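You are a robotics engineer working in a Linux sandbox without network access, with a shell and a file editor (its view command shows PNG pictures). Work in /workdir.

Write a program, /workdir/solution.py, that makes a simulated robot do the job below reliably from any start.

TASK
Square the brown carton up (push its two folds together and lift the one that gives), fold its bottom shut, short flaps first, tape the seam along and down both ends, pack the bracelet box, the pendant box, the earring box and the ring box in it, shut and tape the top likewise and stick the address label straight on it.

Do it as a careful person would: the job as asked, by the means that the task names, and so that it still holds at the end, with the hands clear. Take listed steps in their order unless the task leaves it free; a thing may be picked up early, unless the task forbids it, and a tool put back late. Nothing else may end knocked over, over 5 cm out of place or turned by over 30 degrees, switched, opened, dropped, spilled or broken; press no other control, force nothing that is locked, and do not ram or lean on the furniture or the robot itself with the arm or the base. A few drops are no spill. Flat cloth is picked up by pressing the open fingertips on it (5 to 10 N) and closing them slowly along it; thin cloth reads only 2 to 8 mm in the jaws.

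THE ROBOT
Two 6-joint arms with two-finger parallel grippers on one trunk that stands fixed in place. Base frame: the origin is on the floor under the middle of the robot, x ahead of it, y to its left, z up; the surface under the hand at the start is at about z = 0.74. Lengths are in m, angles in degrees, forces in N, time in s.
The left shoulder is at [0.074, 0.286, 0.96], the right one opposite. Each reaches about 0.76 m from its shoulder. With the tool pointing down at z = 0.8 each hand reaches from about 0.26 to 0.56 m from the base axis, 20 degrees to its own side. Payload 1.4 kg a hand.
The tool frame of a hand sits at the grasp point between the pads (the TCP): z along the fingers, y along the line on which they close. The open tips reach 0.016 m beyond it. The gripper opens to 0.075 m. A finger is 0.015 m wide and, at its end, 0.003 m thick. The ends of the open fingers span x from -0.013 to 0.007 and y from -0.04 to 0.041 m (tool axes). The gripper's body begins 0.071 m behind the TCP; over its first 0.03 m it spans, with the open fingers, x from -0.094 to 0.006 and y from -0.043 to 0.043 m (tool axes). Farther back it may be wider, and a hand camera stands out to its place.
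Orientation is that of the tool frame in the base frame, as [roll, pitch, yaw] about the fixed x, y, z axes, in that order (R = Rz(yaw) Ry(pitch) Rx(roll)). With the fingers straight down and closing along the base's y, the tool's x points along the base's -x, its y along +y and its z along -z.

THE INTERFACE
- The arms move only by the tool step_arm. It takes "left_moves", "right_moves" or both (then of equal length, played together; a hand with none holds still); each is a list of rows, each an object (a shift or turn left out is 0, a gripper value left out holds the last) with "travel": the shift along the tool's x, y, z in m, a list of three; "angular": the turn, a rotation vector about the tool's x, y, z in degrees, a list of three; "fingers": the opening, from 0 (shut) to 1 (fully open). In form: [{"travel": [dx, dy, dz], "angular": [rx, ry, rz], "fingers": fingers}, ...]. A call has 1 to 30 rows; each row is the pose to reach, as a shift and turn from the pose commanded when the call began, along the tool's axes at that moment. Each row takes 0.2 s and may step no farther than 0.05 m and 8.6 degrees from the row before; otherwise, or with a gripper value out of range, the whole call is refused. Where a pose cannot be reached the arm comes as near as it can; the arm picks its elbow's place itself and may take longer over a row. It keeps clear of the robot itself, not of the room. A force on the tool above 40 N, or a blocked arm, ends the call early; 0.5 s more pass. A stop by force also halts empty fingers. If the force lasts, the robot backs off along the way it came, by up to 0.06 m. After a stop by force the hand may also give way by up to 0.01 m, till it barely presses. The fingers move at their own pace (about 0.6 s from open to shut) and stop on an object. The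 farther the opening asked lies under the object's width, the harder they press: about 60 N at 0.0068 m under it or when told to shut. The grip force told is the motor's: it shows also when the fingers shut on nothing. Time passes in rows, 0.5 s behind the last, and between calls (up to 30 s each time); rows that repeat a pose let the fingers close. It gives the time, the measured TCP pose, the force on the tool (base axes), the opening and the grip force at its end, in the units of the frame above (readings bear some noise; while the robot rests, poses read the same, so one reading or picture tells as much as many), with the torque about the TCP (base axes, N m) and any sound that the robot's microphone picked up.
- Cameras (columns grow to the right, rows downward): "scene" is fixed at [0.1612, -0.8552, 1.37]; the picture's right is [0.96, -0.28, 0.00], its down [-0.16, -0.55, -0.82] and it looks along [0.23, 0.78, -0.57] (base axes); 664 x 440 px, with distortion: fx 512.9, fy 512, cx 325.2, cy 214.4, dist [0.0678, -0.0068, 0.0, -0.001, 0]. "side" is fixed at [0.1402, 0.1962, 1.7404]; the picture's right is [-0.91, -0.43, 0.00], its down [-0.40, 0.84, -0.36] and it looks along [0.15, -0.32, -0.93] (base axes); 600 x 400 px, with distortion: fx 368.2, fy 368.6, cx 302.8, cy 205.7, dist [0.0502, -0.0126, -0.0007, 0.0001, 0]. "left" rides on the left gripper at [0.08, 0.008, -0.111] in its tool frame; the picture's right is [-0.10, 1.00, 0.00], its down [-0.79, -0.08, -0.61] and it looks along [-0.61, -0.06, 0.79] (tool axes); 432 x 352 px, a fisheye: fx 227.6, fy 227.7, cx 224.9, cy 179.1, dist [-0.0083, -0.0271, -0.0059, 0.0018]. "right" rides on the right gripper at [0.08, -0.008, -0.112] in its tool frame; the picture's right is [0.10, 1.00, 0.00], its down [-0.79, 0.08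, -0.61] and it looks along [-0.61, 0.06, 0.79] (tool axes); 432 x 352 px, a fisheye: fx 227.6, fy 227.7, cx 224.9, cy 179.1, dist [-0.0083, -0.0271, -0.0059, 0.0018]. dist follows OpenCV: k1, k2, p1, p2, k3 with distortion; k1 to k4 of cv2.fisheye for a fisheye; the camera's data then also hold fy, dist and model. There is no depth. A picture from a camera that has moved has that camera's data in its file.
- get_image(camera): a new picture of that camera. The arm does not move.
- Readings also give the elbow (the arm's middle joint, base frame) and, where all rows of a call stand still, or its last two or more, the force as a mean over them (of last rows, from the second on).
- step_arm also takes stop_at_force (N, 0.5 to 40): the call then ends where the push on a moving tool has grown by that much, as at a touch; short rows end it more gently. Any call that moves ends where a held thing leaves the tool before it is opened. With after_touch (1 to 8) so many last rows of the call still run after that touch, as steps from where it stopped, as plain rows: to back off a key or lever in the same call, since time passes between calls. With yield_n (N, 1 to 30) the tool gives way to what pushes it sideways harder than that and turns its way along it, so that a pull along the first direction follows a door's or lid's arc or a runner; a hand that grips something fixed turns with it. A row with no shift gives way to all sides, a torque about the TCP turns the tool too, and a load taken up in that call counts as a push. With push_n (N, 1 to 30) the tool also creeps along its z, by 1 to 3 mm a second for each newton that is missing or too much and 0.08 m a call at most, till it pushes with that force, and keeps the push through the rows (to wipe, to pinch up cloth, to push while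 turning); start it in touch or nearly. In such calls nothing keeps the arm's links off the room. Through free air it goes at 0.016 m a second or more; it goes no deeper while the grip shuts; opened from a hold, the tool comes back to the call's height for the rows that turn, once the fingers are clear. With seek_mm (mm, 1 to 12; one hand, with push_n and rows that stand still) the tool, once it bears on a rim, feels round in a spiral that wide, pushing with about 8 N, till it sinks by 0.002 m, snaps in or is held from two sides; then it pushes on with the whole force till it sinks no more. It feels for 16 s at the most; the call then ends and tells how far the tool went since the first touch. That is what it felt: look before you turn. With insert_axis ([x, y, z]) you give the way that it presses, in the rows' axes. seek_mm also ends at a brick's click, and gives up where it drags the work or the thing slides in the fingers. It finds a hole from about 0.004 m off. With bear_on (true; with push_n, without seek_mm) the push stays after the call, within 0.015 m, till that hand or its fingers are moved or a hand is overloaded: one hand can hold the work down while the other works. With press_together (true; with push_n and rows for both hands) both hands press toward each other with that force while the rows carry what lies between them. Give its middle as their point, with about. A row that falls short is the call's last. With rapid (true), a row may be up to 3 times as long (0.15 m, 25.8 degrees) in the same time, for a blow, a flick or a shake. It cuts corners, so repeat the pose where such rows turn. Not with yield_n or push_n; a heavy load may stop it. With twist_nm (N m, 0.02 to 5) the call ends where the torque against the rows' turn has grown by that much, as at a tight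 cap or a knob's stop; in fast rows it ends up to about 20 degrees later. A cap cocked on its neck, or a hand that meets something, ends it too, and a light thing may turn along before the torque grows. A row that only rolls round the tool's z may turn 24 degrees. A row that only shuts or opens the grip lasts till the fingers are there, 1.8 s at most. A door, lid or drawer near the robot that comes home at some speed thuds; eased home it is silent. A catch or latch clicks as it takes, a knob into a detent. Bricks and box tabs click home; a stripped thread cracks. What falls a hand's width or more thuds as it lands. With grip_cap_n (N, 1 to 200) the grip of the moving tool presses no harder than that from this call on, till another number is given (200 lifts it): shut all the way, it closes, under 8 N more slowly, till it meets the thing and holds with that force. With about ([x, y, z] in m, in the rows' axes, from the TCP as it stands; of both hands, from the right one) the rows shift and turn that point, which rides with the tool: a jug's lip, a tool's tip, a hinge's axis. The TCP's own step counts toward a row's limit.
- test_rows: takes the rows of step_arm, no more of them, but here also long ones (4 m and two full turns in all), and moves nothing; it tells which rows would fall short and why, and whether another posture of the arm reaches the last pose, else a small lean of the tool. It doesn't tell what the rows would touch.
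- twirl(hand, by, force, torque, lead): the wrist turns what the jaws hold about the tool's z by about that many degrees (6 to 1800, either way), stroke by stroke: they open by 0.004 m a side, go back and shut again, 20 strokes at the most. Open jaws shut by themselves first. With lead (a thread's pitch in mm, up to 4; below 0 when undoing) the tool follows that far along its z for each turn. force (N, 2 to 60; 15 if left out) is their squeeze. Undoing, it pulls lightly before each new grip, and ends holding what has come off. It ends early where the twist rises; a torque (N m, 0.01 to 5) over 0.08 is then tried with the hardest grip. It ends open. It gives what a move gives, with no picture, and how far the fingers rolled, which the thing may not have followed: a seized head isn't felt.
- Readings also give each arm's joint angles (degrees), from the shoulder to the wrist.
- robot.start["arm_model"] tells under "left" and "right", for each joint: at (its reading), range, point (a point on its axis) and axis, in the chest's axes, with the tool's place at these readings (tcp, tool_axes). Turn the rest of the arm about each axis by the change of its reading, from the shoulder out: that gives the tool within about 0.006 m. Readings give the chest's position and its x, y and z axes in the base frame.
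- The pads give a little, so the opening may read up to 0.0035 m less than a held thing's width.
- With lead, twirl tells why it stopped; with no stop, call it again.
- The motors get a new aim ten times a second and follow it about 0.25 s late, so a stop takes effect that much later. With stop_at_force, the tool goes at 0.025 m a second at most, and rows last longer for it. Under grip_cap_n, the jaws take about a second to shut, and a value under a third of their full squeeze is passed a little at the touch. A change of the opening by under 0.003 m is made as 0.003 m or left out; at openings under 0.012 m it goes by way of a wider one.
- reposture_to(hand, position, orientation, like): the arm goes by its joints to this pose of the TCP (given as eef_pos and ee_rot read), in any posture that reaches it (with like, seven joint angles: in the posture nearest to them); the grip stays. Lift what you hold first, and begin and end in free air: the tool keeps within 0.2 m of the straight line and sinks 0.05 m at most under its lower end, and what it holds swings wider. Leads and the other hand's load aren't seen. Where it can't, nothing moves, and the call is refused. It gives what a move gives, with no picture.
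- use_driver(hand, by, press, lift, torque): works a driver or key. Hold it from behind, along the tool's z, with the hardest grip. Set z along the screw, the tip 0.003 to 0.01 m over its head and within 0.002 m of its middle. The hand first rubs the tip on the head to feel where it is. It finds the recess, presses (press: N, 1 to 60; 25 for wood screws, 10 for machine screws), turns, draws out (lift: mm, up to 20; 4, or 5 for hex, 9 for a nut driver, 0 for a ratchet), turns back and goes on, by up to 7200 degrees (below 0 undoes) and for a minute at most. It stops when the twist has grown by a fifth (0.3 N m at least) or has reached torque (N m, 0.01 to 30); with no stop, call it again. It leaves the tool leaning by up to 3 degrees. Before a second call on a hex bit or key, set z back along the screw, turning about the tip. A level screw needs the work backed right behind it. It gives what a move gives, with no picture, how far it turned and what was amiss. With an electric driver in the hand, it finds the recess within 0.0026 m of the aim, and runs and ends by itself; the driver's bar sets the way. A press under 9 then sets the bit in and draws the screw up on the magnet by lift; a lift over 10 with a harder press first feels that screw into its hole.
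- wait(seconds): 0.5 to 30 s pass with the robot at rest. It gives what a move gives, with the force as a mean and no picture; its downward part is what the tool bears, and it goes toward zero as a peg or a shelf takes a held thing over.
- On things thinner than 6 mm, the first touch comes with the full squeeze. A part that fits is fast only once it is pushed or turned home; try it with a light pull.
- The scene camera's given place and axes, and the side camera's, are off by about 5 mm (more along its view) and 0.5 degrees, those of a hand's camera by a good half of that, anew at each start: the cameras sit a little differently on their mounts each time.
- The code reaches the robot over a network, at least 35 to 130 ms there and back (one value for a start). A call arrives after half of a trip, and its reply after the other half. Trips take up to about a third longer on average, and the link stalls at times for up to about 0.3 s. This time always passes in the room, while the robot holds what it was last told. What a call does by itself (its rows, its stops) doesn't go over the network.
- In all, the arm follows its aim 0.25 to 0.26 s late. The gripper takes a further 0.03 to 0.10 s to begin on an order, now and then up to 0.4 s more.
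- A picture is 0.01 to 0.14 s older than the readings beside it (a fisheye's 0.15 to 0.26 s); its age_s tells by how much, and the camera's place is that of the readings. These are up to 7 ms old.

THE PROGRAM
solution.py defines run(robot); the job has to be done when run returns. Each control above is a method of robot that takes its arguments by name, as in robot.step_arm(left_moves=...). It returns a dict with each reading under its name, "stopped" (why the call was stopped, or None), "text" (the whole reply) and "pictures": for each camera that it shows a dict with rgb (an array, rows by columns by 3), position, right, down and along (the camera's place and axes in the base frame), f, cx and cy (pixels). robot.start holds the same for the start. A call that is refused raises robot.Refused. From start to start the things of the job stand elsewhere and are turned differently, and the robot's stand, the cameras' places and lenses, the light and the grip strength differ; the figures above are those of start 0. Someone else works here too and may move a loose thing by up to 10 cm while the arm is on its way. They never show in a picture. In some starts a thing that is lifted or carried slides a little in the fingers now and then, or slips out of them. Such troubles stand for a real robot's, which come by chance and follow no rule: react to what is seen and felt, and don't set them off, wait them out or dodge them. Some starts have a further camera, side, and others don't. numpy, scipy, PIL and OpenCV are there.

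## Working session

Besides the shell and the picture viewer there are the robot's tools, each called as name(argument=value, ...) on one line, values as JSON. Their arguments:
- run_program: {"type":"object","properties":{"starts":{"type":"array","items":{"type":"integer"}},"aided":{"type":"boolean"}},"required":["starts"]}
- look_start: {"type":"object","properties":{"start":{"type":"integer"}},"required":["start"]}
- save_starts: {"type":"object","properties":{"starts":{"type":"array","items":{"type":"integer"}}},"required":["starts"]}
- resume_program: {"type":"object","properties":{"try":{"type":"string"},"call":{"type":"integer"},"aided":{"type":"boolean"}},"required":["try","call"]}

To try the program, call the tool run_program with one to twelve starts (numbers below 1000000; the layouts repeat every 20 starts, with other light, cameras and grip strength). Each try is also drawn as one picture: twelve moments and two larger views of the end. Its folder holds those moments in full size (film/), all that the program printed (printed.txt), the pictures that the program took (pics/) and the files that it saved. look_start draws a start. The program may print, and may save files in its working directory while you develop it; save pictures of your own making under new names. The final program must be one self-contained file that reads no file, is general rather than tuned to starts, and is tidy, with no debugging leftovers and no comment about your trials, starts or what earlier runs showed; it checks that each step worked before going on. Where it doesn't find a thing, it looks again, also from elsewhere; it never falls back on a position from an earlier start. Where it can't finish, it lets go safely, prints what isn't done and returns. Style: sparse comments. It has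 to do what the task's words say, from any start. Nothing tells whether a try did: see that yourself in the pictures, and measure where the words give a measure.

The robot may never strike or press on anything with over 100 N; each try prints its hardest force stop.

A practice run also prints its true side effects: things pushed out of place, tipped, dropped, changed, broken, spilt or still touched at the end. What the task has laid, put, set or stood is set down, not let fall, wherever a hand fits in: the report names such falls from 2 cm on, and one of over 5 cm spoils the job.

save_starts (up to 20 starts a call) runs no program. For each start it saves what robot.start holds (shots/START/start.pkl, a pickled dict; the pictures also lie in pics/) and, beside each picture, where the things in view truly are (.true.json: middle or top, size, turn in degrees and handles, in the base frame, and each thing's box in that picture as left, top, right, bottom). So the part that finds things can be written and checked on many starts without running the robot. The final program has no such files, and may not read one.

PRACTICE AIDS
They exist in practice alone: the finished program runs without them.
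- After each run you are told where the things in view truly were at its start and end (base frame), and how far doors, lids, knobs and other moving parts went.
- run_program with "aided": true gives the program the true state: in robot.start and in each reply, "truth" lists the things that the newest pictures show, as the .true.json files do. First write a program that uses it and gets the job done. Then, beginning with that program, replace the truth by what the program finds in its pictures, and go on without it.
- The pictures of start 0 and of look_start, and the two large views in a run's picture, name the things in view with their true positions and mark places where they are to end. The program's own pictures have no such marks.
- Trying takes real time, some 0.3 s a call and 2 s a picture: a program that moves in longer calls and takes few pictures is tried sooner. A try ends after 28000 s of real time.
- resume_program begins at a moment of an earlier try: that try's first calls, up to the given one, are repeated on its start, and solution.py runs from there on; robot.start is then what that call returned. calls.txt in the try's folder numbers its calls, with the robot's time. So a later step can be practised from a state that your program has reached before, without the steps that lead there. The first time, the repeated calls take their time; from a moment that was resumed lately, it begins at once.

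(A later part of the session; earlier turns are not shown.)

```bash
cd /workdir; ls; ls src; wc -l src/*
```

```text
__pycache__
an1.py
cal1.pkl
cal1.py
cal2.py
last.sh
lib.py
mk.sh
pics
plan_cal.py
rep.sh
runs
shots
show.py
solution.py
src
start0
v
arms.py
base.py
dev.py
survey.py
vision.py
x.py
y.py
  153 src/arms.py
  160 src/base.py
  102 src/dev.py
   56 src/survey.py
  159 src/vision.py
   27 src/x.py
   28 src/y.py
  685 total
```

```bash
cd /workdir; cat src/base.py src/arms.py
```

```text
import numpy as np
import cv2
from scipy.optimize import least_squares
from scipy.spatial.transform import Rotation as Rot

TABLE = 0.74
X, Y, Z = np.eye(3)
HANDS = ('left', 'right')
STIFFNESS = np.array([95.0, 95.0, 95.0, 29.0, 14.0, 13.0])
PLAY = np.array([0.15, 0.1, 0.0, 0.2, 0.3, 0.35])
DRAG = np.array([[0.5, 0.97, 0.87, 0.93, 0.9, 0.85], [0.45, 1.25, 1.17, 1.0, 0.87, 0.75]])


class Failed(Exception):
    pass


def vec(*a):
    return np.array(a, float)


def unit(v):
    return np.asarray(v, float) / np.linalg.norm(v)


def turn(axis, deg):
    return Rot.from_rotvec(unit(axis) * np.radians(deg)).as_matrix()


def rotvec(R):
    return Rot.from_matrix(R).as_rotvec(degrees=True)


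def wrap(a, period=360.0):
    return (a + period / 2) % period - period / 2


def frame(R=np.eye(3), p=(0, 0, 0)):
    T = np.eye(4)
    T[:3, :3], T[:3, 3] = R, p
    return T


def inv(T):
    return frame(T[:3, :3].T, -T[:3, :3].T @ T[:3, 3])


def at(T, pts):
    return np.asarray(pts, float) @ T[:3, :3].T + T[:3, 3]


def shifted(T, d):
    return frame(T[:3, :3], T[:3, 3] + d)


def tool(p, z, x):
    """Tool pose with the fingers along z and the camera side towards x."""
    z = unit(z)
    x = unit(np.asarray(x, float) - z * np.dot(x, z))
    return frame(np.column_stack([x, np.cross(z, x), z]), p)


def down(p, yaw=0.0):
    return tool(p, -Z, turn(Z, yaw) @ -X)


def blend(A, B, s):
    w = Rot.from_matrix(A[:3, :3].T @ B[:3, :3]).as_rotvec()
    return frame(A[:3, :3] @ Rot.from_rotvec(w * s).as_matrix(), A[:3, 3] + s * (B[:3, 3] - A[:3, 3]))


def apart(A, B):
    return np.linalg.norm(A[:3, 3] - B[:3, 3]), np.linalg.norm(rotvec(A[:3, :3].T @ B[:3, :3]))


class Kinematics:
    JOINTS = [0, 1, 3, 4, 5, 6]

    def __init__(self, model, chest):
        pick = lambda key: np.array(model[key], float)[self.JOINTS]
        self.q0, self.limits = pick('at'), pick('range')
        self.points = pick('point') + chest
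        self.axes = np.array([unit(a) for a in pick('axis')])
        axes = Rot.from_matrix(np.array(model['tool_axes']).T).as_matrix()
        self.tcp = frame(axes, np.array(model['tcp']) + chest)
        self.cross = [np.cross(np.eye(3), a) for a in self.axes]

    def chain(self, q):
        T, links = np.eye(4), []
        for K, p, a in zip(self.cross, self.points, np.radians(q - self.q0)):
            R = np.eye(3) + np.sin(a) * K + (1 - np.cos(a)) * K @ K
            T = T @ frame(R, p - R @ p)
            links.append(T)
        return links

    def forward(self, q):
        return self.chain(q)[-1] @ self.tcp

    def jacobian(self, q):
        links = self.chain(q)
        T = links[-1] @ self.tcp
        axes = np.array([L[:3, :3] @ a for L, a in zip(links, self.axes)])
        points = np.array([at(L, p) for L, p in zip(links, self.points)])
        return T, np.vstack([np.cross(axes, T[:3, 3] - points).T, axes.T])

    def solve(self, goal, q, offset=0.0, margin=2.0):
        """Joint angles nearest to q for a pose, and the remaining miss in metres."""
        q = np.array(q, float)
        weight = vec(1, 1, 1, 0.2, 0.2, 0.2)
        for _ in range(40):
            T, J = self.jacobian(q)
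            e = weight * np.r_[goal[:3, 3] - T[:3, 3], np.radians(rotvec(goal[:3, :3] @ T[:3, :3].T))]
            if np.linalg.norm(e) < 2e-4:
                break
            J = J * weight[:, None]
            step = np.degrees(np.linalg.solve(J.T @ J + 1e-4 * np.eye(6), J.T @ e))
            step *= min(1.0, 25 / np.abs(step).max())
            q = np.clip(q + step, self.limits[:, 0] + offset + margin, self.limits[:, 1] + offset - margin)
        return q, np.linalg.norm(e)


class View:
    """One picture with its camera model; T is the camera's pose (right, down, along)."""

    def __init__(self, pic):
        self.rgb = np.ascontiguousarray(pic['rgb'])
        R = np.column_stack([pic['right'], pic['down'], pic['along']])
        self.T = frame(Rot.from_matrix(R).as_matrix(), pic['position'])
        self.f = vec(pic['f'], pic.get('fy', pic['f']))
        self.c = vec(pic['cx'], pic['cy'])
        self.dist = np.array(pic.get('dist', np.zeros(5)), float)
        self.fisheye = pic.get('model') == 'fisheye'

    def project(self, pts, T=None):
        p = at(inv(self.T if T is None else T), pts)
        k = self.dist
        if self.fisheye:
            r = np.maximum(np.hypot(p[..., 0], p[..., 1]), 1e-9)
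            t = np.minimum(np.arctan2(r, p[..., 2]), 1.35)
            s = t * t
            xy = p[..., :2] * (t * (1 + s * (k[0] + s * (k[1] + s * (k[2] + s * k[3])))) / r)[..., None]
        else:
            x, y = (p[..., i] / np.maximum(p[..., 2], 1e-3) for i in (0, 1))
            s = np.minimum(x * x + y * y, 2.0)
            g = 1 + s * (k[0] + s * (k[1] + s * k[4]))
            xy = np.stack([x * g + 2 * k[2] * x * y + k[3] * (s + 2 * x * x),
                           y * g + 2 * k[3] * x * y + k[2] * (s + 2 * y * y)], -1)
        return xy * self.f + self.c

    def rays(self, px):
        xy = ((np.asarray(px, float) - self.c) / self.f).reshape(-1, 1, 2)
        undo = cv2.fisheye.undistortPoints if self.fisheye else cv2.undistortPoints
        xy = undo(xy, np.eye(3), self.dist).reshape(-1, 2)
        d = np.column_stack([xy, np.ones(len(xy))]) @ self.T[:3, :3].T
        return d / np.linalg.norm(d, axis=1, keepdims=True)

    def on_level(self, px, z):
        d = self.rays(px)
        return self.T[:3, 3] + d * ((z - self.T[2, 3]) / d[:, 2:])

class Arms:
    """Moves the hands by true poses, making up for the joints' offsets, friction and softness."""

    def __init__(self, robot):
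        self.robot, self.reply = robot, robot.start
        start = robot.start
        self.kin = {h: Kinematics(start['arm_model'][h], vec(*start['chest position'])) for h in HANDS}
        self.offset = {h: np.zeros(6) for h in HANDS}
        self.mount = {h: inv(self.read(h)) @ View(start['pictures'][h]).T for h in HANDS}
        self.fixed = {c: View(p).T for c, p in start['pictures'].items() if c not in HANDS}
        self.drag = {h: DRAG.copy() for h in HANDS}
        self.heading = {h: np.zeros(6) for h in HANDS}
        self.sent, self.aim, self.push, self.trim = {}, {}, {}, {}
        for hand in HANDS:
            self.rest(hand)

    def rest(self, hand):
        self.sent[hand] = self.read(hand)
        self.aim[hand] = self.joints(hand)
        self.push[hand] = np.zeros(6)
        self.trim[hand] = np.zeros(6)

    def read(self, hand):
        R = Rot.from_euler('xyz', self.reply[hand + '_ee_rot'], degrees=True).as_matrix()
        return frame(R, self.reply[hand + '_eef_pos'])

    def motors(self, hand):
        return np.array(self.reply[hand + '_joint angles'])[Kinematics.JOINTS]

    def joints(self, hand):
        return self.motors(hand) + self.offset[hand] - PLAY * self.heading[hand]

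    def pose(self, hand):
        return self.kin[hand].forward(self.joints(hand))

    def told(self, hand):
        return self.kin[hand].forward(self.aim[hand])

    def width(self, hand):
        return self.reply[hand + '_grip_width']

    def force(self, hand):
        return vec(*self.reply[hand + '_ft_force'])

    def look(self, camera):
        view = View(self.robot.get_image(camera=camera)['pictures'][camera])
        view.name = camera
        view.T = self.pose(camera) @ self.mount[camera] if camera in HANDS else self.fixed[camera]
        view.hands = {h: (self.joints(h), self.width(h)) for h in HANDS}
        return view

    def wait(self, seconds=0.5):
        self.reply = self.robot.wait(seconds=seconds)

    def solve(self, hand, goal, q=None):
        return self.kin[hand].solve(goal, self.aim[hand] if q is None else q, self.offset[hand])

    def commands(self, hand, path, push):
        """For each point of a joint path: the point, the joints' headings and the pose to ask of the motors."""
        kin, heading, reached, out = self.kin[hand], self.heading[hand], self.joints(hand), []
        for i, q in enumerate(path):
            moving = np.abs(q - reached) > 0.15
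            heading, reached = np.where(moving, np.sign(q - reached), heading), np.where(moving, q, reached)
            self.trim[hand] = self.trim[hand] * np.exp(-np.abs(q - (path[i - 1] if i else self.aim[hand])).max() / 25)
            wrench = self.push[hand] + (push - self.push[hand]) * (i + 1) / len(path)
            motor = q - self.offset[hand] + self.trim[hand] + np.degrees(kin.jacobian(q)[1].T @ wrench / STIFFNESS)
            motor += heading * (PLAY + np.where(heading > 0, *self.drag[hand]))
            out.append((q, heading, kin.forward(np.clip(motor, kin.limits[:, 0] + 0.5, kin.limits[:, 1] - 0.5))))
        self.push[hand] = push
        return out

    def play(self, paths, fingers=None, push=None, **options):
        """Runs lists of joint angles, one a row; returns why the motion stopped, or None."""
        n = max(len(p) for p in paths.values())
        push = {h: np.r_[push[h], 0, 0, 0][:6] if push and h in push else self.push[h] for h in paths}
        plan = {h: self.commands(h, p + p[-1:] * (n - len(p)), push[h]) for h, p in paths.items()}
        rows, last = [], dict(self.sent)
        for i in range(n):
            parts = 1 + int(max(max(apart(last[h], plan[h][i][2]) / vec(0.048, 8.2)) for h in paths))
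            rows += [{h: (*plan[h][i][:2], blend(last[h], plan[h][i][2], (k + 1) / parts)) for h in paths}
                     for k in range(parts)]
            last = {h: plan[h][i][2] for h in paths}
        while rows:
            count = len(rows) if len(rows) <= 30 else min(30, len(rows) - 6)
            count = next((i for i in range(1, count) for h in paths if apart(self.sent[h], rows[i][h][2])[1] > 160), count)
            now, rows = rows[:count], rows[count:]
            moves = {}
            for hand in paths:
                steps = [inv(self.sent[hand]) @ row[hand][2] for row in now]
                moves[hand + '_moves'] = [{'travel': D[:3, 3].tolist(), 'angular': rotvec(D[:3, :3]).tolist()}
                                          for D in steps]
                if fingers and hand in fingers:
                    moves[hand + '_moves'][0]['fingers'] = float(np.clip(fingers[hand] / 0.075, 0, 1))
            self.reply = self.robot.step_arm(**moves, **options)
            for hand in paths:
                self.aim[hand], self.heading[hand], self.sent[hand] = now[-1][hand]
            stop = self.reply['stopped'] or next((k for k in self.reply if 'out of reach' in k), None)
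            if stop:
                for hand in paths:
                    self.rest(hand)
                return stop
        return None

    def learn(self, hand, rate=0.25):
        """Refines the joints' friction from where a move through free air has ended."""
        error = np.clip((self.aim[hand] - self.joints(hand)) * self.heading[hand], -0.6, 0.6)
        self.drag[hand] += rate * error * np.array([self.heading[hand] > 0, self.heading[hand] < 0])

    def correct(self, *hands):
        """Carries what the last move through free air fell short by into the following moves."""
        for hand in hands:
            self.trim[hand] = self.trim[hand] + 0.8 * np.clip(self.aim[hand] - self.joints(hand), -2, 2)

    def go(self, speed=0.2, spin=35.0, fingers=None, hold=0, **options):
        """Moves one or both hands through waypoints, side by side, at speed (m/s) and spin (deg/s)."""
        ways = {h: options.pop(h) for h in HANDS if h in options}
        ways = {h: [self.told(h)] + (list(w) if isinstance(w, list) else [w]) for h, w in ways.items()}
        legs = max(len(w) for w in ways.values()) - 1
        ways = {h: w + w[-1:] * (legs + 1 - len(w)) for h, w in ways.items()}
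        cost = [max(max(apart(w[i], w[i + 1]) / vec(speed, spin)) for w in ways.values()) / 0.2 + 1e-6
                for i in range(legs)]
        ends = np.r_[0, np.cumsum(cost)]
        marks = np.interp(np.linspace(0, ends[-1], int(np.ceil(ends[-1])) + 1)[1:], ends, np.arange(legs + 1))
        index = np.minimum(marks.astype(int), legs - 1)
        paths = {}
        for hand, w in ways.items():
            path = [self.aim[hand]]
            for i, s in zip(index, marks):
                q, miss = self.solve(hand, blend(w[i], w[i + 1], s - i), path[-1])
                path.append(q)
                if miss > 0.004:
                    print('MISS', hand, round(miss, 3), np.round(q))
            paths[hand] = path[1:] + path[-1:] * hold
        if fingers is not None and not isinstance(fingers, dict):
            fingers = dict.fromkeys(ways, fingers)
        return self.play(paths, fingers, **options)

    def swing(self, rate=40.0, fingers=None, hold=0, **goals):
        """Moves straight in joint space to joint angles, or through a list of them."""
        paths = {}
        for hand, way in goals.items():
            path = [self.aim[hand]]
            for q in way if isinstance(way, list) else [way]:
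                n = 1 + int(np.abs((q - path[-1]) * vec(1.3, 1.3, 1, 1, 1, 0.8)).max() / rate / 0.2)
                path += list(np.linspace(path[-1], q, n + 1)[1:])
            paths[hand] = path[1:] + path[-1:] * hold
        if fingers is not None and not isinstance(fingers, dict):
            fingers = dict.fromkeys(goals, fingers)
        return self.play(paths, fingers)

    def grip(self, hand, opening, **options):
        return self.play({hand: [self.aim[hand]]}, {hand: opening}, **options)
```

```bash
cd /workdir; cat src/dev.py src/x.py; cat lib.py; cat rep.sh mk.sh show.py
```

```text
import pickle as _pk
np.set_printoptions(precision=4, suppress=True, linewidth=200)
CAM = {'right': frame(np.array([[0.10, 1.0, 0.0], [-0.79, 0.08, -0.61], [-0.61, 0.06, 0.79]]).T, (0.08, -0.008, -0.112)),
       'left': frame(np.array([[-0.10, 1.0, 0.0], [-0.79, -0.08, -0.61], [-0.61, -0.06, 0.79]]).T, (0.08, 0.008, -0.111))}
for _h in CAM: CAM[_h][:3, :3] = Rot.from_matrix(CAM[_h][:3, :3]).as_matrix()


def truth(A):
    return {t['name'].replace('brown carton ', ''): t for t in A.reply.get('truth', [])}


def st(A, tag='', hands=HANDS):
    s = f"[{A.reply['time']:.1f}] {tag} stop={A.reply['stopped']}"
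    for h in hands:
        d = A.pose(h)[:3, 3] - A.told(h)[:3, 3]
        s += f" | {h[0]} p{np.round(A.pose(h)[:3,3],3)} lag{np.round(d*1000).astype(int)} {apart(A.pose(h),A.told(h))[1]:.1f}d F{np.round(A.force(h)).astype(int)} w{A.width(h)*1000:.1f}"
    for k in A.reply:
        if 'sound' in k or 'hear' in k or 'micro' in k: s += f" {k}:{A.reply[k]}"
    print(s)


def look_pose(hand, target, dist, direction, up):
    """tool pose whose camera looks at target along direction"""
    a = unit(direction); d = unit(-np.asarray(up, float) + a * np.dot(up, a))
    return frame(np.column_stack([np.cross(d, a), d, a]), np.asarray(target) - a * dist) @ inv(CAM[hand])


def watchdog(seconds):
    import faulthandler
    faulthandler.dump_traceback_later(seconds, exit=True)


class Counted:
    def __init__(self, robot, calls=0):
        self._r, self.calls, self.start, self.Refused = robot, calls, robot.start, robot.Refused
    def __getattr__(self, name):
        f = getattr(self._r, name)
        def g(**kw):
            self.calls += 1
            r = f(**kw)
            if name != 'get_image':
                odd = [l for l in r['text'].split('\n') if not l.startswith(('time', 'left_', 'right_', 'chest', 'left joints', 'right joints', 'truth')) and l.strip()]
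                if odd: print('   TEXT', self.calls, ' / '.join(odd)[:400])
            return r
        return g


def checkpoint(A, name, **extra):
    A.wait(0.5)
    d = {k: v for k, v in A.__dict__.items() if k not in ('robot', 'kin')}
    d['kin'] = {h: k.__dict__ for h, k in A.kin.items()}
    _pk.dump((d, extra, A.robot.calls), open(f'ck_{name}.pkl', 'wb'))
    print('CHECKPOINT', name, 'call', A.robot.calls)


def restore(robot, run, name):
    import glob
    d, extra, calls = _pk.load(open(glob.glob(f'/workdir/runs/{run}*/ck_{name}.pkl')[0], 'rb'))
    A = Arms.__new__(Arms); A.__dict__.update(d); A.robot = Counted(robot, calls)
    A.kin = {}
    A.__dict__.setdefault('push', {h: np.zeros(6) for h in HANDS})
    A.__dict__.setdefault('trim', {h: np.zeros(6) for h in HANDS})
    A.__dict__.setdefault('drag', {h: DRAG.copy() for h in HANDS})
    for h, k in d['kin'].items():
        A.kin[h] = Kinematics.__new__(Kinematics); A.kin[h].__dict__.update(k)
    return A, extra


def angles(A):
    T = truth(A)
    s = ' '.join(f"{''.join(w[0] if w != 'back' else 'k' for w in n.split())}={t['now']:.0f}" for n, t in sorted(T.items()) if 'now' in t)
    c = T.get('brown carton')
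    print('   ', s, '' if c is None else (c['centre'], c['yaw'], c['tilt']))


_LOG = open('log.txt', 'a', buffering=1) if '/runs/' in __import__('os').getcwd() else None
def print(*a, **k):
    __import__('builtins').print(*a, **k, file=_LOG)


def flat_truth(A):
    T=truth(A); c=vec(*T['inside']['top']); yaw=T['inside']['yaw']
    c=c+turn(Z,yaw)@Y*0.042
    return on_table(c[0],c[1],yaw)


def tip(F, p, z, x):
    T = F @ tool(p, z, x)
    return shifted(T, -0.016 * T[:3, 2])


def snap(A, *cams):
    for c in cams or ('scene', 'side'):
        A.look(c)


def stiff(A):
    for h in HANDS:
        qc, _ = A.kin[h].solve(A.sent[h], A.motors(h), margin=0)
        tau = A.kin[h].jacobian(A.motors(h))[1].T @ np.r_[A.force(h), A.reply[h + '_moment']]
        print('      ', h[0], 'dq', np.round(qc - A.motors(h), 1), 'tau', np.round(-tau, 2), 'k', np.round(-tau / np.radians(qc - A.motors(h))))
CORN=block((-0.005,0.007),(-0.0025,0.0025),(0.016,))
def run(robot):
    watchdog(500)
    A,e=restore(robot,'005_start8','cal'); F=e['F']; a=F[:3,0]
    TL=tool((0,0,0),(0.3,0.4,-1),(-1,0.15,0)); cl=CORN[np.argmax(at(TL,CORN)@vec(0,1,-0.5))]
    L=lambda a,b,z: F@shifted(TL,vec(a,b,z)-at(TL,cl))
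    def where(tag):
        p=at(inv(F)@A.pose('left'),cl); st(A,tag); print('      corner',np.round(p*1000,1)); return p
    R=lambda a,z,b=-0.1: tip(F,(a,b,z),(-0.5,0.1,-1),-Y)
    C=lambda t,r=0.128: R(0.1+r*np.cos(np.radians(t)),r*np.sin(np.radians(t)))
    A.go(left=L(0.0,-0.135,0.16),right=R(0.255,0.16),fingers=0)
    A.go(left=L(0.0,-0.135,0.03),right=R(0.255,0.03),hold=1); where('above')
    A.go(left=L(0.0,-0.135,-0.002),right=R(0.25,0.002),speed=0.03,hold=1); z0=where('down')[2]-0.002
    line=lambda s: L(0.0,-0.1175+s*0.9,z0+0.008-s*0.35)
    A.go(left=line(-0.035),speed=0.05,hold=1); where('start')
    A.go(left=line(-0.012),speed=0.03,hold=1); where('mid'); A.correct('left')
    A.go(left=line(0.008),speed=0.02,hold=1); p=where('adv'); angles(A)
    A.go(left=L(0.0,-0.107,z0),speed=0.02,hold=1); p=where('land'); angles(A)
    A.go(left=L(0.0,p[1],z0+0.002),speed=0.02,hold=2,push=dict(left=-Z*12)); p=where('press'); angles(A)
    snap(A,'left')
    A.go(right=C(1),speed=0.02,hold=1); st(A,'touch'); angles(A)
    for t in (8,15,22,30):
        A.go(right=C(t),speed=0.03,hold=1); st(A,f't{t}'); angles(A)
    snap(A,'scene','left')
    checkpoint(A,'sq',F=F)
    A.go(right=R(0.26,0.06),speed=0.05,hold=2); st(A,'off'); angles(A)
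    A.wait(3); snap(A,'scene'); A.wait(); angles(A)
import pickle, json, glob, os, sys
for _p in ('base','arms','vision','dev'): exec(open(f'/workdir/src/{_p}.py').read())
def start(i): return pickle.load(open(f'/workdir/shots/{i}/start.pkl','rb'))
def loadview(f):
    d=json.load(open(f[:-4]+'.json')); d['rgb']=cv2.imread(f)[:,:,::-1]; return View(d)
_s=start(0)
KIN={h:Kinematics(_s['arm_model'][h],vec(0,0,0.96)) for h in HANDS}
def ik(h,T,q=None):
    best=None
    for q0 in ([q] if q is not None else [KIN[h].q0, vec(0,50,70,0,90,0), vec(0,50,70,60,30,0), vec(0,50,70,60,150,0),vec(0,50,70,60,90,90),vec(0,50,70,60,90,-90)]):
        r=KIN[h].solve(T,q0)
        if best is None or r[1]<best[1]: best=r
        if r[1]<3e-4: break
    return best
def ortho(v,F,xr,yr,res=0.0005):
    xs=np.arange(xr[0],xr[1],res); ys=np.arange(yr[1],yr[0],-res)
    g=np.stack(np.meshgrid(xs,ys),-1); g=np.concatenate([g,g[...,:1]*0],-1)
    px=v.project(at(F,g)).astype(np.float32)
    im=cv2.remap(v.rgb[:,:,::-1].copy(),px[...,0],px[...,1],cv2.INTER_CUBIC)
    return np.clip((im/max(np.percentile(im,97),1)*0.92)**0.7*255,0,255).astype(np.uint8)
def grid(im,xr,yr,res=0.0005,step=0.02):
    o=im.copy()
    for x in np.arange(np.ceil(xr[0]/step)*step,xr[1],step):
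        c=int(round((x-xr[0])/res)); cv2.line(o,(c,0),(c,im.shape[0]),(255,255,0),1); cv2.putText(im,f'{x*100:.0f}',(c+2,12),0,0.4,(0,255,255)); cv2.putText(o,f'{x*100:.0f}',(c+2,12),0,0.4,(0,255,255))
    for y in np.arange(np.ceil(yr[0]/step)*step,yr[1],step):
        r=int(round((yr[1]-y)/res)); cv2.line(o,(0,r),(im.shape[1],r),(255,255,0),1); cv2.putText(im,f'{y*100:.0f}',(2,r-2),0,0.4,(0,255,255)); cv2.putText(o,f'{y*100:.0f}',(2,r-2),0,0.4,(0,255,255))
    return cv2.addWeighted(im,0.75,o,0.25,0)
def tile(ims,cols,name='a'):
    H=max(i.shape[0] for i in ims);W=max(i.shape[1] for i in ims)
    ims=[np.pad(i,((0,H-i.shape[0]),(0,W-i.shape[1]),(0,0))) for i in ims]
    while len(ims)%cols: ims.append(ims[0]*0)
    cv2.imwrite(f'/workdir/v/{name}.png',np.vstack([np.hstack(ims[r:r+cols]) for r in range(0,len(ims),cols)]))
def things(i):
    T={}
    for f in glob.glob(f'/workdir/shots/{i}/pics/*.true.json'):
        for t in json.load(open(f))['things']: T[t['name'].replace('brown carton ','')]=t
    return T
#!/bin/bash
D=$(/workdir/last.sh); date; echo $D; cat $D/log.txt | cut -c1-260; tail -5 $D/printed.txt; ls $D/pics/*.png | xargs -n1 basename | sed 's/.png//' | tr '\n' ' '
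#!/bin/bash
# mk.sh part... : concatenates src parts into solution.py
cd /workdir; : > solution.py
for p in "$@"; do cat src/$p.py >> solution.py; echo >> solution.py; done
python3 -m py_compile solution.py
#!/usr/bin/env python3
"""show.py out scale cols file[:x0,y0,x1,y1] ... -> v/out.png"""
import sys, cv2, numpy as np, os
out, scale, cols = sys.argv[1], float(sys.argv[2]), int(sys.argv[3])
ims=[]
for a in sys.argv[4:]:
    f,_,c=a.partition(':')
    im=cv2.imread(f)
    if im is None: print('missing',f); continue
    if c:
        x0,y0,x1,y1=map(int,c.split(',')); im=im[y0:y1,x0:x1]
    g=np.percentile(im,97)
    im=np.clip((im/ max(g,1)*0.92)**0.75*255,0,255).astype(np.uint8)
    im=cv2.resize(im,None,fx=scale,fy=scale,interpolation=cv2.INTER_CUBIC if scale>1 else cv2.INTER_AREA)
    cv2.putText(im,os.path.basename(f)[:-4],(3,14),0,0.5,(0,255,255),1)
    ims.append(im)
H=max(i.shape[0] for i in ims);W=max(i.shape[1] for i in ims)
ims=[np.pad(i,((0,H-i.shape[0]),(0,W-i.shape[1]),(0,0))) for i in ims]
while len(ims)%cols: ims.append(ims[0]*0)
cv2.imwrite(f'/workdir/v/{out}.png',np.vstack([np.hstack(ims[r:r+cols]) for r in range(0,len(ims),cols)]))
```

View /workdir/start0/pics/000_scene.png

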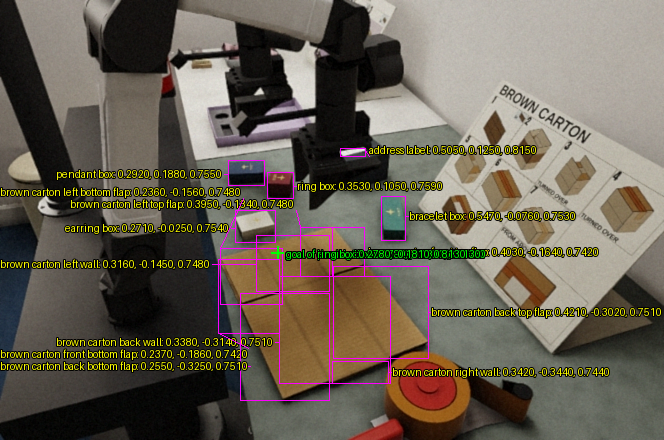

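```bash
cd /workdir; cat src/vision.py src/survey.py; ls runs; cat start0/pics/000_scene.true.json 2>/dev/null | head -c 3000; ls shots/8/pics
```

```text
def bilinear(image, px):
    m = px.astype(np.float32)
    return cv2.remap(image, m[..., 0], m[..., 1], cv2.INTER_LINEAR, borderMode=cv2.BORDER_CONSTANT, borderValue=np.nan)


def nudge(T, d):
    """T shifted by d[:3] (m) and turned by d[3:] (degrees) about its own origin."""
    return frame(Rot.from_rotvec(d[3:], degrees=True).as_matrix() @ T[:3, :3], T[:3, 3] + d[:3])


def block(x, y, z):
    return np.array([(a, b, c) for a in x for b in y for c in z], float)


def hand_shape(opening):
    """Convex pieces of a hand in its tool frame."""
    pieces = [block((-0.094, 0.007), (-0.045, 0.045), (-0.1, -0.071)),
              block((-0.075, -0.014), (-0.03, 0.03), (-0.21, -0.1)),
              block((0.068, 0.103), (-0.02, 0.02), (-0.142, -0.105)),
              block((-0.015, 0.07), (-0.012, 0.012), (-0.145, -0.125))]
    for side in (-1, 1):
        y = lambda thick: side * (opening / 2 + vec(0, thick))
        pieces.append(np.vstack([block((-0.006, 0.007), y(0.003), (0.016,)), block((-0.056, 0.007), y(0.028), (-0.05,))]))
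        pieces.append(block((-0.094, 0.007), side * (opening / 2 + vec(-0.015, 0.028)), (-0.072, -0.05)))
    return pieces


def silhouette(view, pieces, grow=0):
    mask = np.zeros(view.rgb.shape[:2], np.uint8)
    for piece in pieces:
        s = np.linspace(0, 1, 5)[:, None, None, None]
        pts = (s * piece[:, None] + (1 - s) * piece[None]).reshape(-1, 3)
        local = at(inv(view.T), pts)
        pts = pts[local[:, 2] > 0.25 * np.linalg.norm(local, axis=1)]
        if len(pts) > 2:
            cv2.fillConvexPoly(mask, cv2.convexHull(np.round(view.project(pts)).astype(np.int32)), 1)
    return cv2.dilate(mask, np.ones((2 * grow + 1,) * 2, np.uint8)) > 0


def robot_mask(arms, view):
    """Pixels that the robot hides, or that lie outside a fisheye's circle."""
    pieces = []
    for hand, (q, opening) in view.hands.items():
        kin = arms.kin[hand]
        if hand == view.name:
            shape = hand_shape(opening)
            pieces += [at(view.T @ inv(arms.mount[hand]), p) for p in shape[:2] + shape[4:]]
            continue
        pieces += [at(kin.forward(q), p) for p in hand_shape(opening)]
        joints = [at(L, p) for L, p in zip(kin.chain(q), kin.points)]
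        cube = block(*[(-0.042, 0.042)] * 3)
        pieces += [np.vstack([a + cube, b + cube]) for a, b in zip(joints, joints[1:])]
    mask = silhouette(view, pieces, 4)
    if view.fisheye:
        v, u = np.indices(mask.shape)
        mask |= np.hypot((u - view.c[0]) / view.f[0], (v - view.c[1]) / view.f[1]) > 0.97
    return mask


def brownness(arms, view):
    rgb = cv2.GaussianBlur(view.rgb.astype(np.float32), (0, 0), 0.6)
    image = rgb[..., 0] - rgb[..., 2]
    image[robot_mask(arms, view)] = np.nan
    return image


def samples(segments, step=0.006):
    pts, dirs = [], []
    for p, q in np.asarray(segments, float):
        n = max(1, int(np.linalg.norm(q - p) / step))
        pts.append(p + np.outer((np.arange(n) + 0.5) / n, q - p))
        dirs.append(np.tile(unit(q - p), (n, 1)))
    return np.vstack(pts), np.vstack(dirs)


def find_edges(image, px, normals, reach):
    """Where the image falls most steeply along each normal, and by how much."""
    s = np.arange(-reach - 1, reach + 1.01, 0.5)
    profile = bilinear(image, px[:, None] + normals[:, None] * s[None, :, None])
    fall = np.nan_to_num(profile[:, :-4] - profile[:, 4:])
    k, i = np.clip(fall.argmax(1), 1, fall.shape[1] - 2), np.arange(len(px))
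    a, b, c = fall[i, k - 1], fall[i, k], fall[i, k + 1]
    shift = s[k + 2] + 0.25 * np.clip((a - c) / np.minimum(a - 2 * b + c, -1e-6), -2, 2)
    return px + normals * shift[:, None], b * (a != 0) * (c != 0)


def locate_camera(view, image, pts, dirs, reaches=(30, 20, 12, 7, 4, 3)):
    """Corrects a camera's pose from a known anticlockwise outline; returns it, its information and the share found."""
    d, scale = np.zeros(6), vec(0.02, 0.02, 0.02, 5, 5, 5)
    for reach in reaches:
        px = view.project(pts, nudge(view.T, d))
        t = view.project(pts + 0.001 * dirs, nudge(view.T, d)) - px
        normals = np.column_stack([-t[:, 1], t[:, 0]]) / np.linalg.norm(t, axis=1, keepdims=True)
        found, strength = find_edges(image, px, normals, reach)
        ok = strength > max(3, 0.3 * np.percentile(strength, 80))
        miss = lambda d: np.r_[((view.project(pts[ok], nudge(view.T, d)) - found[ok]) * normals[ok]).sum(1), 0.5 * d / scale]
        fit = least_squares(miss, d, loss='soft_l1' if reach > 7 else 'cauchy', f_scale=max(reach / 8, 0.5),
                            x_scale=scale, max_nfev=15)
        d = fit.x
    return nudge(view.T, d), fit.jac.T @ fit.jac, np.sum(np.abs(fit.fun[:-6]) < 1) / len(pts)


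def flat_outline():
    corners = [(-0.0975, -0.119), (0.2385, -0.119), (0.2385, -0.05), (0.2415, -0.046), (0.2415, 0.046), (0.2385, 0.05),
               (0.2385, 0.119), (-0.0975, 0.119), (-0.0975, 0.05), (-0.1005, 0.044), (-0.1005, -0.044), (-0.0975, -0.05)]
    segments = [((*p, 0), (*q, 0)) for p, q in zip(corners, corners[1:] + corners[:1]) if np.hypot(*np.subtract(p, q)) > 0.02]
    pts, dirs = samples(segments)
    pts[:, 2] = np.interp(pts[:, 0], (-0.1, 0.04), (0.0065, 0.0115))
    return pts, dirs


def on_table(x, y, yaw):
    return frame(turn(Z, yaw), (x, y, TABLE))


def yaw_of(T):
    return np.degrees(np.arctan2(T[1, 0], T[0, 0]))


def twist(A, B):
    return np.r_[A[:3, 3] - B[:3, 3], rotvec(A[:3, :3] @ B[:3, :3].T)]


def calibrate(arms, sightings, flat):
    """Joint offsets, camera places and the flat carton's pose that best explain the cameras' poses relative to it."""
    names = list(HANDS) + list(arms.fixed)
    spread = np.r_[0.05, 0.05, 10, [0.7, 0.7, 0.7, 3, 3, 3] * 2, [0.002] * 3 + [0.3] * 3, [0.002] * 3 + [0.3] * 3,
                   ([0.005] * 3 + [0.5] * 3) * len(arms.fixed)]
    weights = []
    for name, q, _, information in sightings:
        noise = np.linalg.inv(information) * 2 + np.diag(vec(0.001, 0.001, 0.001, 0.1, 0.1, 0.1) ** 2)
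        if name in HANDS:
            T, J = arms.kin[name].jacobian(q)
            J[:3] += np.cross(J[3:].T, T[:3, :3] @ arms.mount[name][:3, 3]).T
            J[:3] *= np.pi / 180
            noise += J @ np.diag(vec(0.1, 0.15, 0.15, 0.3, 0.3, 0.5) ** 2) @ J.T
        weights.append(np.linalg.cholesky(np.linalg.inv(noise)).T)

    def unpack(x):
        x = x * spread
        cameras = {n: nudge({**arms.mount, **arms.fixed}[n], x[15 + 6 * i:21 + 6 * i]) for i, n in enumerate(names)}
        return on_table(*(x[:3] + (*flat[:2, 3], yaw_of(flat)))), dict(left=x[3:9], right=x[9:15]), cameras

    def miss(x):
        carton, offset, cameras = unpack(x)
        errors = []
        for (name, q, seen, _), W in zip(sightings, weights):
            T = arms.kin[name].forward(q + offset[name]) @ cameras[name] if name in HANDS else cameras[name]
            errors.append(W @ twist(T, carton @ seen))
        return np.r_[np.concatenate(errors), x]

    fit = least_squares(miss, np.zeros(len(spread)), loss='soft_l1', f_scale=2.0, max_nfev=20)
    flat, offset, cameras = unpack(fit.x)
    for hand in HANDS:
        arms.aim[hand] = arms.aim[hand] + offset[hand] - arms.offset[hand]
        arms.offset[hand], arms.mount[hand] = offset[hand], cameras[hand]
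    arms.fixed = {c: cameras[c] for c in arms.fixed}
    return flat, np.sqrt((fit.fun[:6 * len(sightings)].reshape(-1, 6) ** 2).mean(1))

PARK = {'left': vec(-15, 5, 100, 72, 90, 0), 'right': vec(-15, 5, 100, 72, 90, 0)}
HAND_POINTS = np.vstack(hand_shape(0.075))


def survey_postures(arms, hand, flat, count=7):
    """Varied postures, high above the table, from which the hand's camera sees the flat carton."""
    kin, side = arms.kin[hand], 1 if hand == 'left' else -1
    view = View(arms.robot.start['pictures'][hand])
    view.name, view.hands, view.T = hand, {hand: (None, 0.075)}, arms.mount[hand]
    hidden = robot_mask(arms, view)
    rim = at(flat, flat_outline()[0][::6])
    bearing = rim.mean(0) - kin.points[0]
    bearing = -side * np.degrees(np.arctan2(bearing[1], bearing[0]))
    rng, good = np.random.default_rng(0), []
    for _ in range(2500):
        q = rng.uniform((bearing - 35, -5, 50, 15, 50, -85), (bearing + 15, 55, 120, 82, 130, 85))
        T = kin.forward(q)
        pts = at(T, HAND_POINTS)
        if not 0.875 < pts[:, 2].min() < 0.97 or pts[:, 0].min() < 0.17 or pts[:, 0].max() > flat[0, 3] + 0.17:
            continue
        u, v = view.project(rim, T @ arms.mount[hand]).astype(int).T
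        inside = (u > 15) & (u < hidden.shape[1] - 15) & (v > 15) & (v < hidden.shape[0] - 15)
        seen = np.sum(~hidden[v[inside], u[inside]]) / len(rim)
        good.append((seen - 0.5 * np.linalg.norm(at(T, arms.mount[hand][:3, 3]) - rim.mean(0)), q))
    pool = np.array([q for _, q in sorted(good, key=lambda g: -g[0])[:max(count, len(good) // 5)]])
    chosen = [pool[0]]
    for _ in range(count - 1):
        gap = np.min([np.linalg.norm((pool - q) / vec(15, 20, 25, 20, 20, 50), axis=1) for q in chosen], axis=0)
        chosen.append(pool[gap.argmax()])
    return sorted(chosen, key=lambda q: q[5])


def survey(arms, flat):
    pts, dirs = flat_outline()
    sightings = []

    def sight(view):
        T, information, share = locate_camera(view, brownness(arms, view), at(flat, pts), dirs @ flat[:3, :3].T)
        q = arms.motors(view.name) - PLAY * arms.heading[view.name] if view.name in HANDS else None
        print(view.name, round(share, 2), np.round(twist(T, view.T) * vec(1e3, 1e3, 1e3, 1, 1, 1), 1))
        if share > 0.4:
            sightings.append((view.name, q, inv(flat) @ T, information))

    arms.swing(**PARK, fingers=0.075)
    for camera in arms.fixed:
        sight(arms.look(camera))
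    for hand in HANDS:
        for q in survey_postures(arms, hand, flat):
            arms.swing(**{hand: q}, hold=1)
            sight(arms.look(hand))
            arms.learn(hand)
        arms.swing(**{hand: PARK[hand]})
    flat, misfit = calibrate(arms, sightings, flat)
    print('misfit', np.round(misfit, 1), '\noffset', arms.offset, '\nflat', flat[:3, 3], yaw_of(flat))
    return flat

002_start0
003_start0
004_start13
004_start36
004_start8
005_start16
005_start7
005_start8
006_start8
007_start8
008_start8
009_start8
010_start8
011_start8
012_start8
013_start8
014_start8
015_start8
016_start8
017_start8
018_start8
019_start8
020_start8
021_start8
022_start8
000_left.json
000_left.png
000_left.true.json
000_right.json
000_right.png
000_right.true.json
000_scene.json
000_scene.png
000_scene.true.json
000_side.json
000_side.png
000_side.true.json
```

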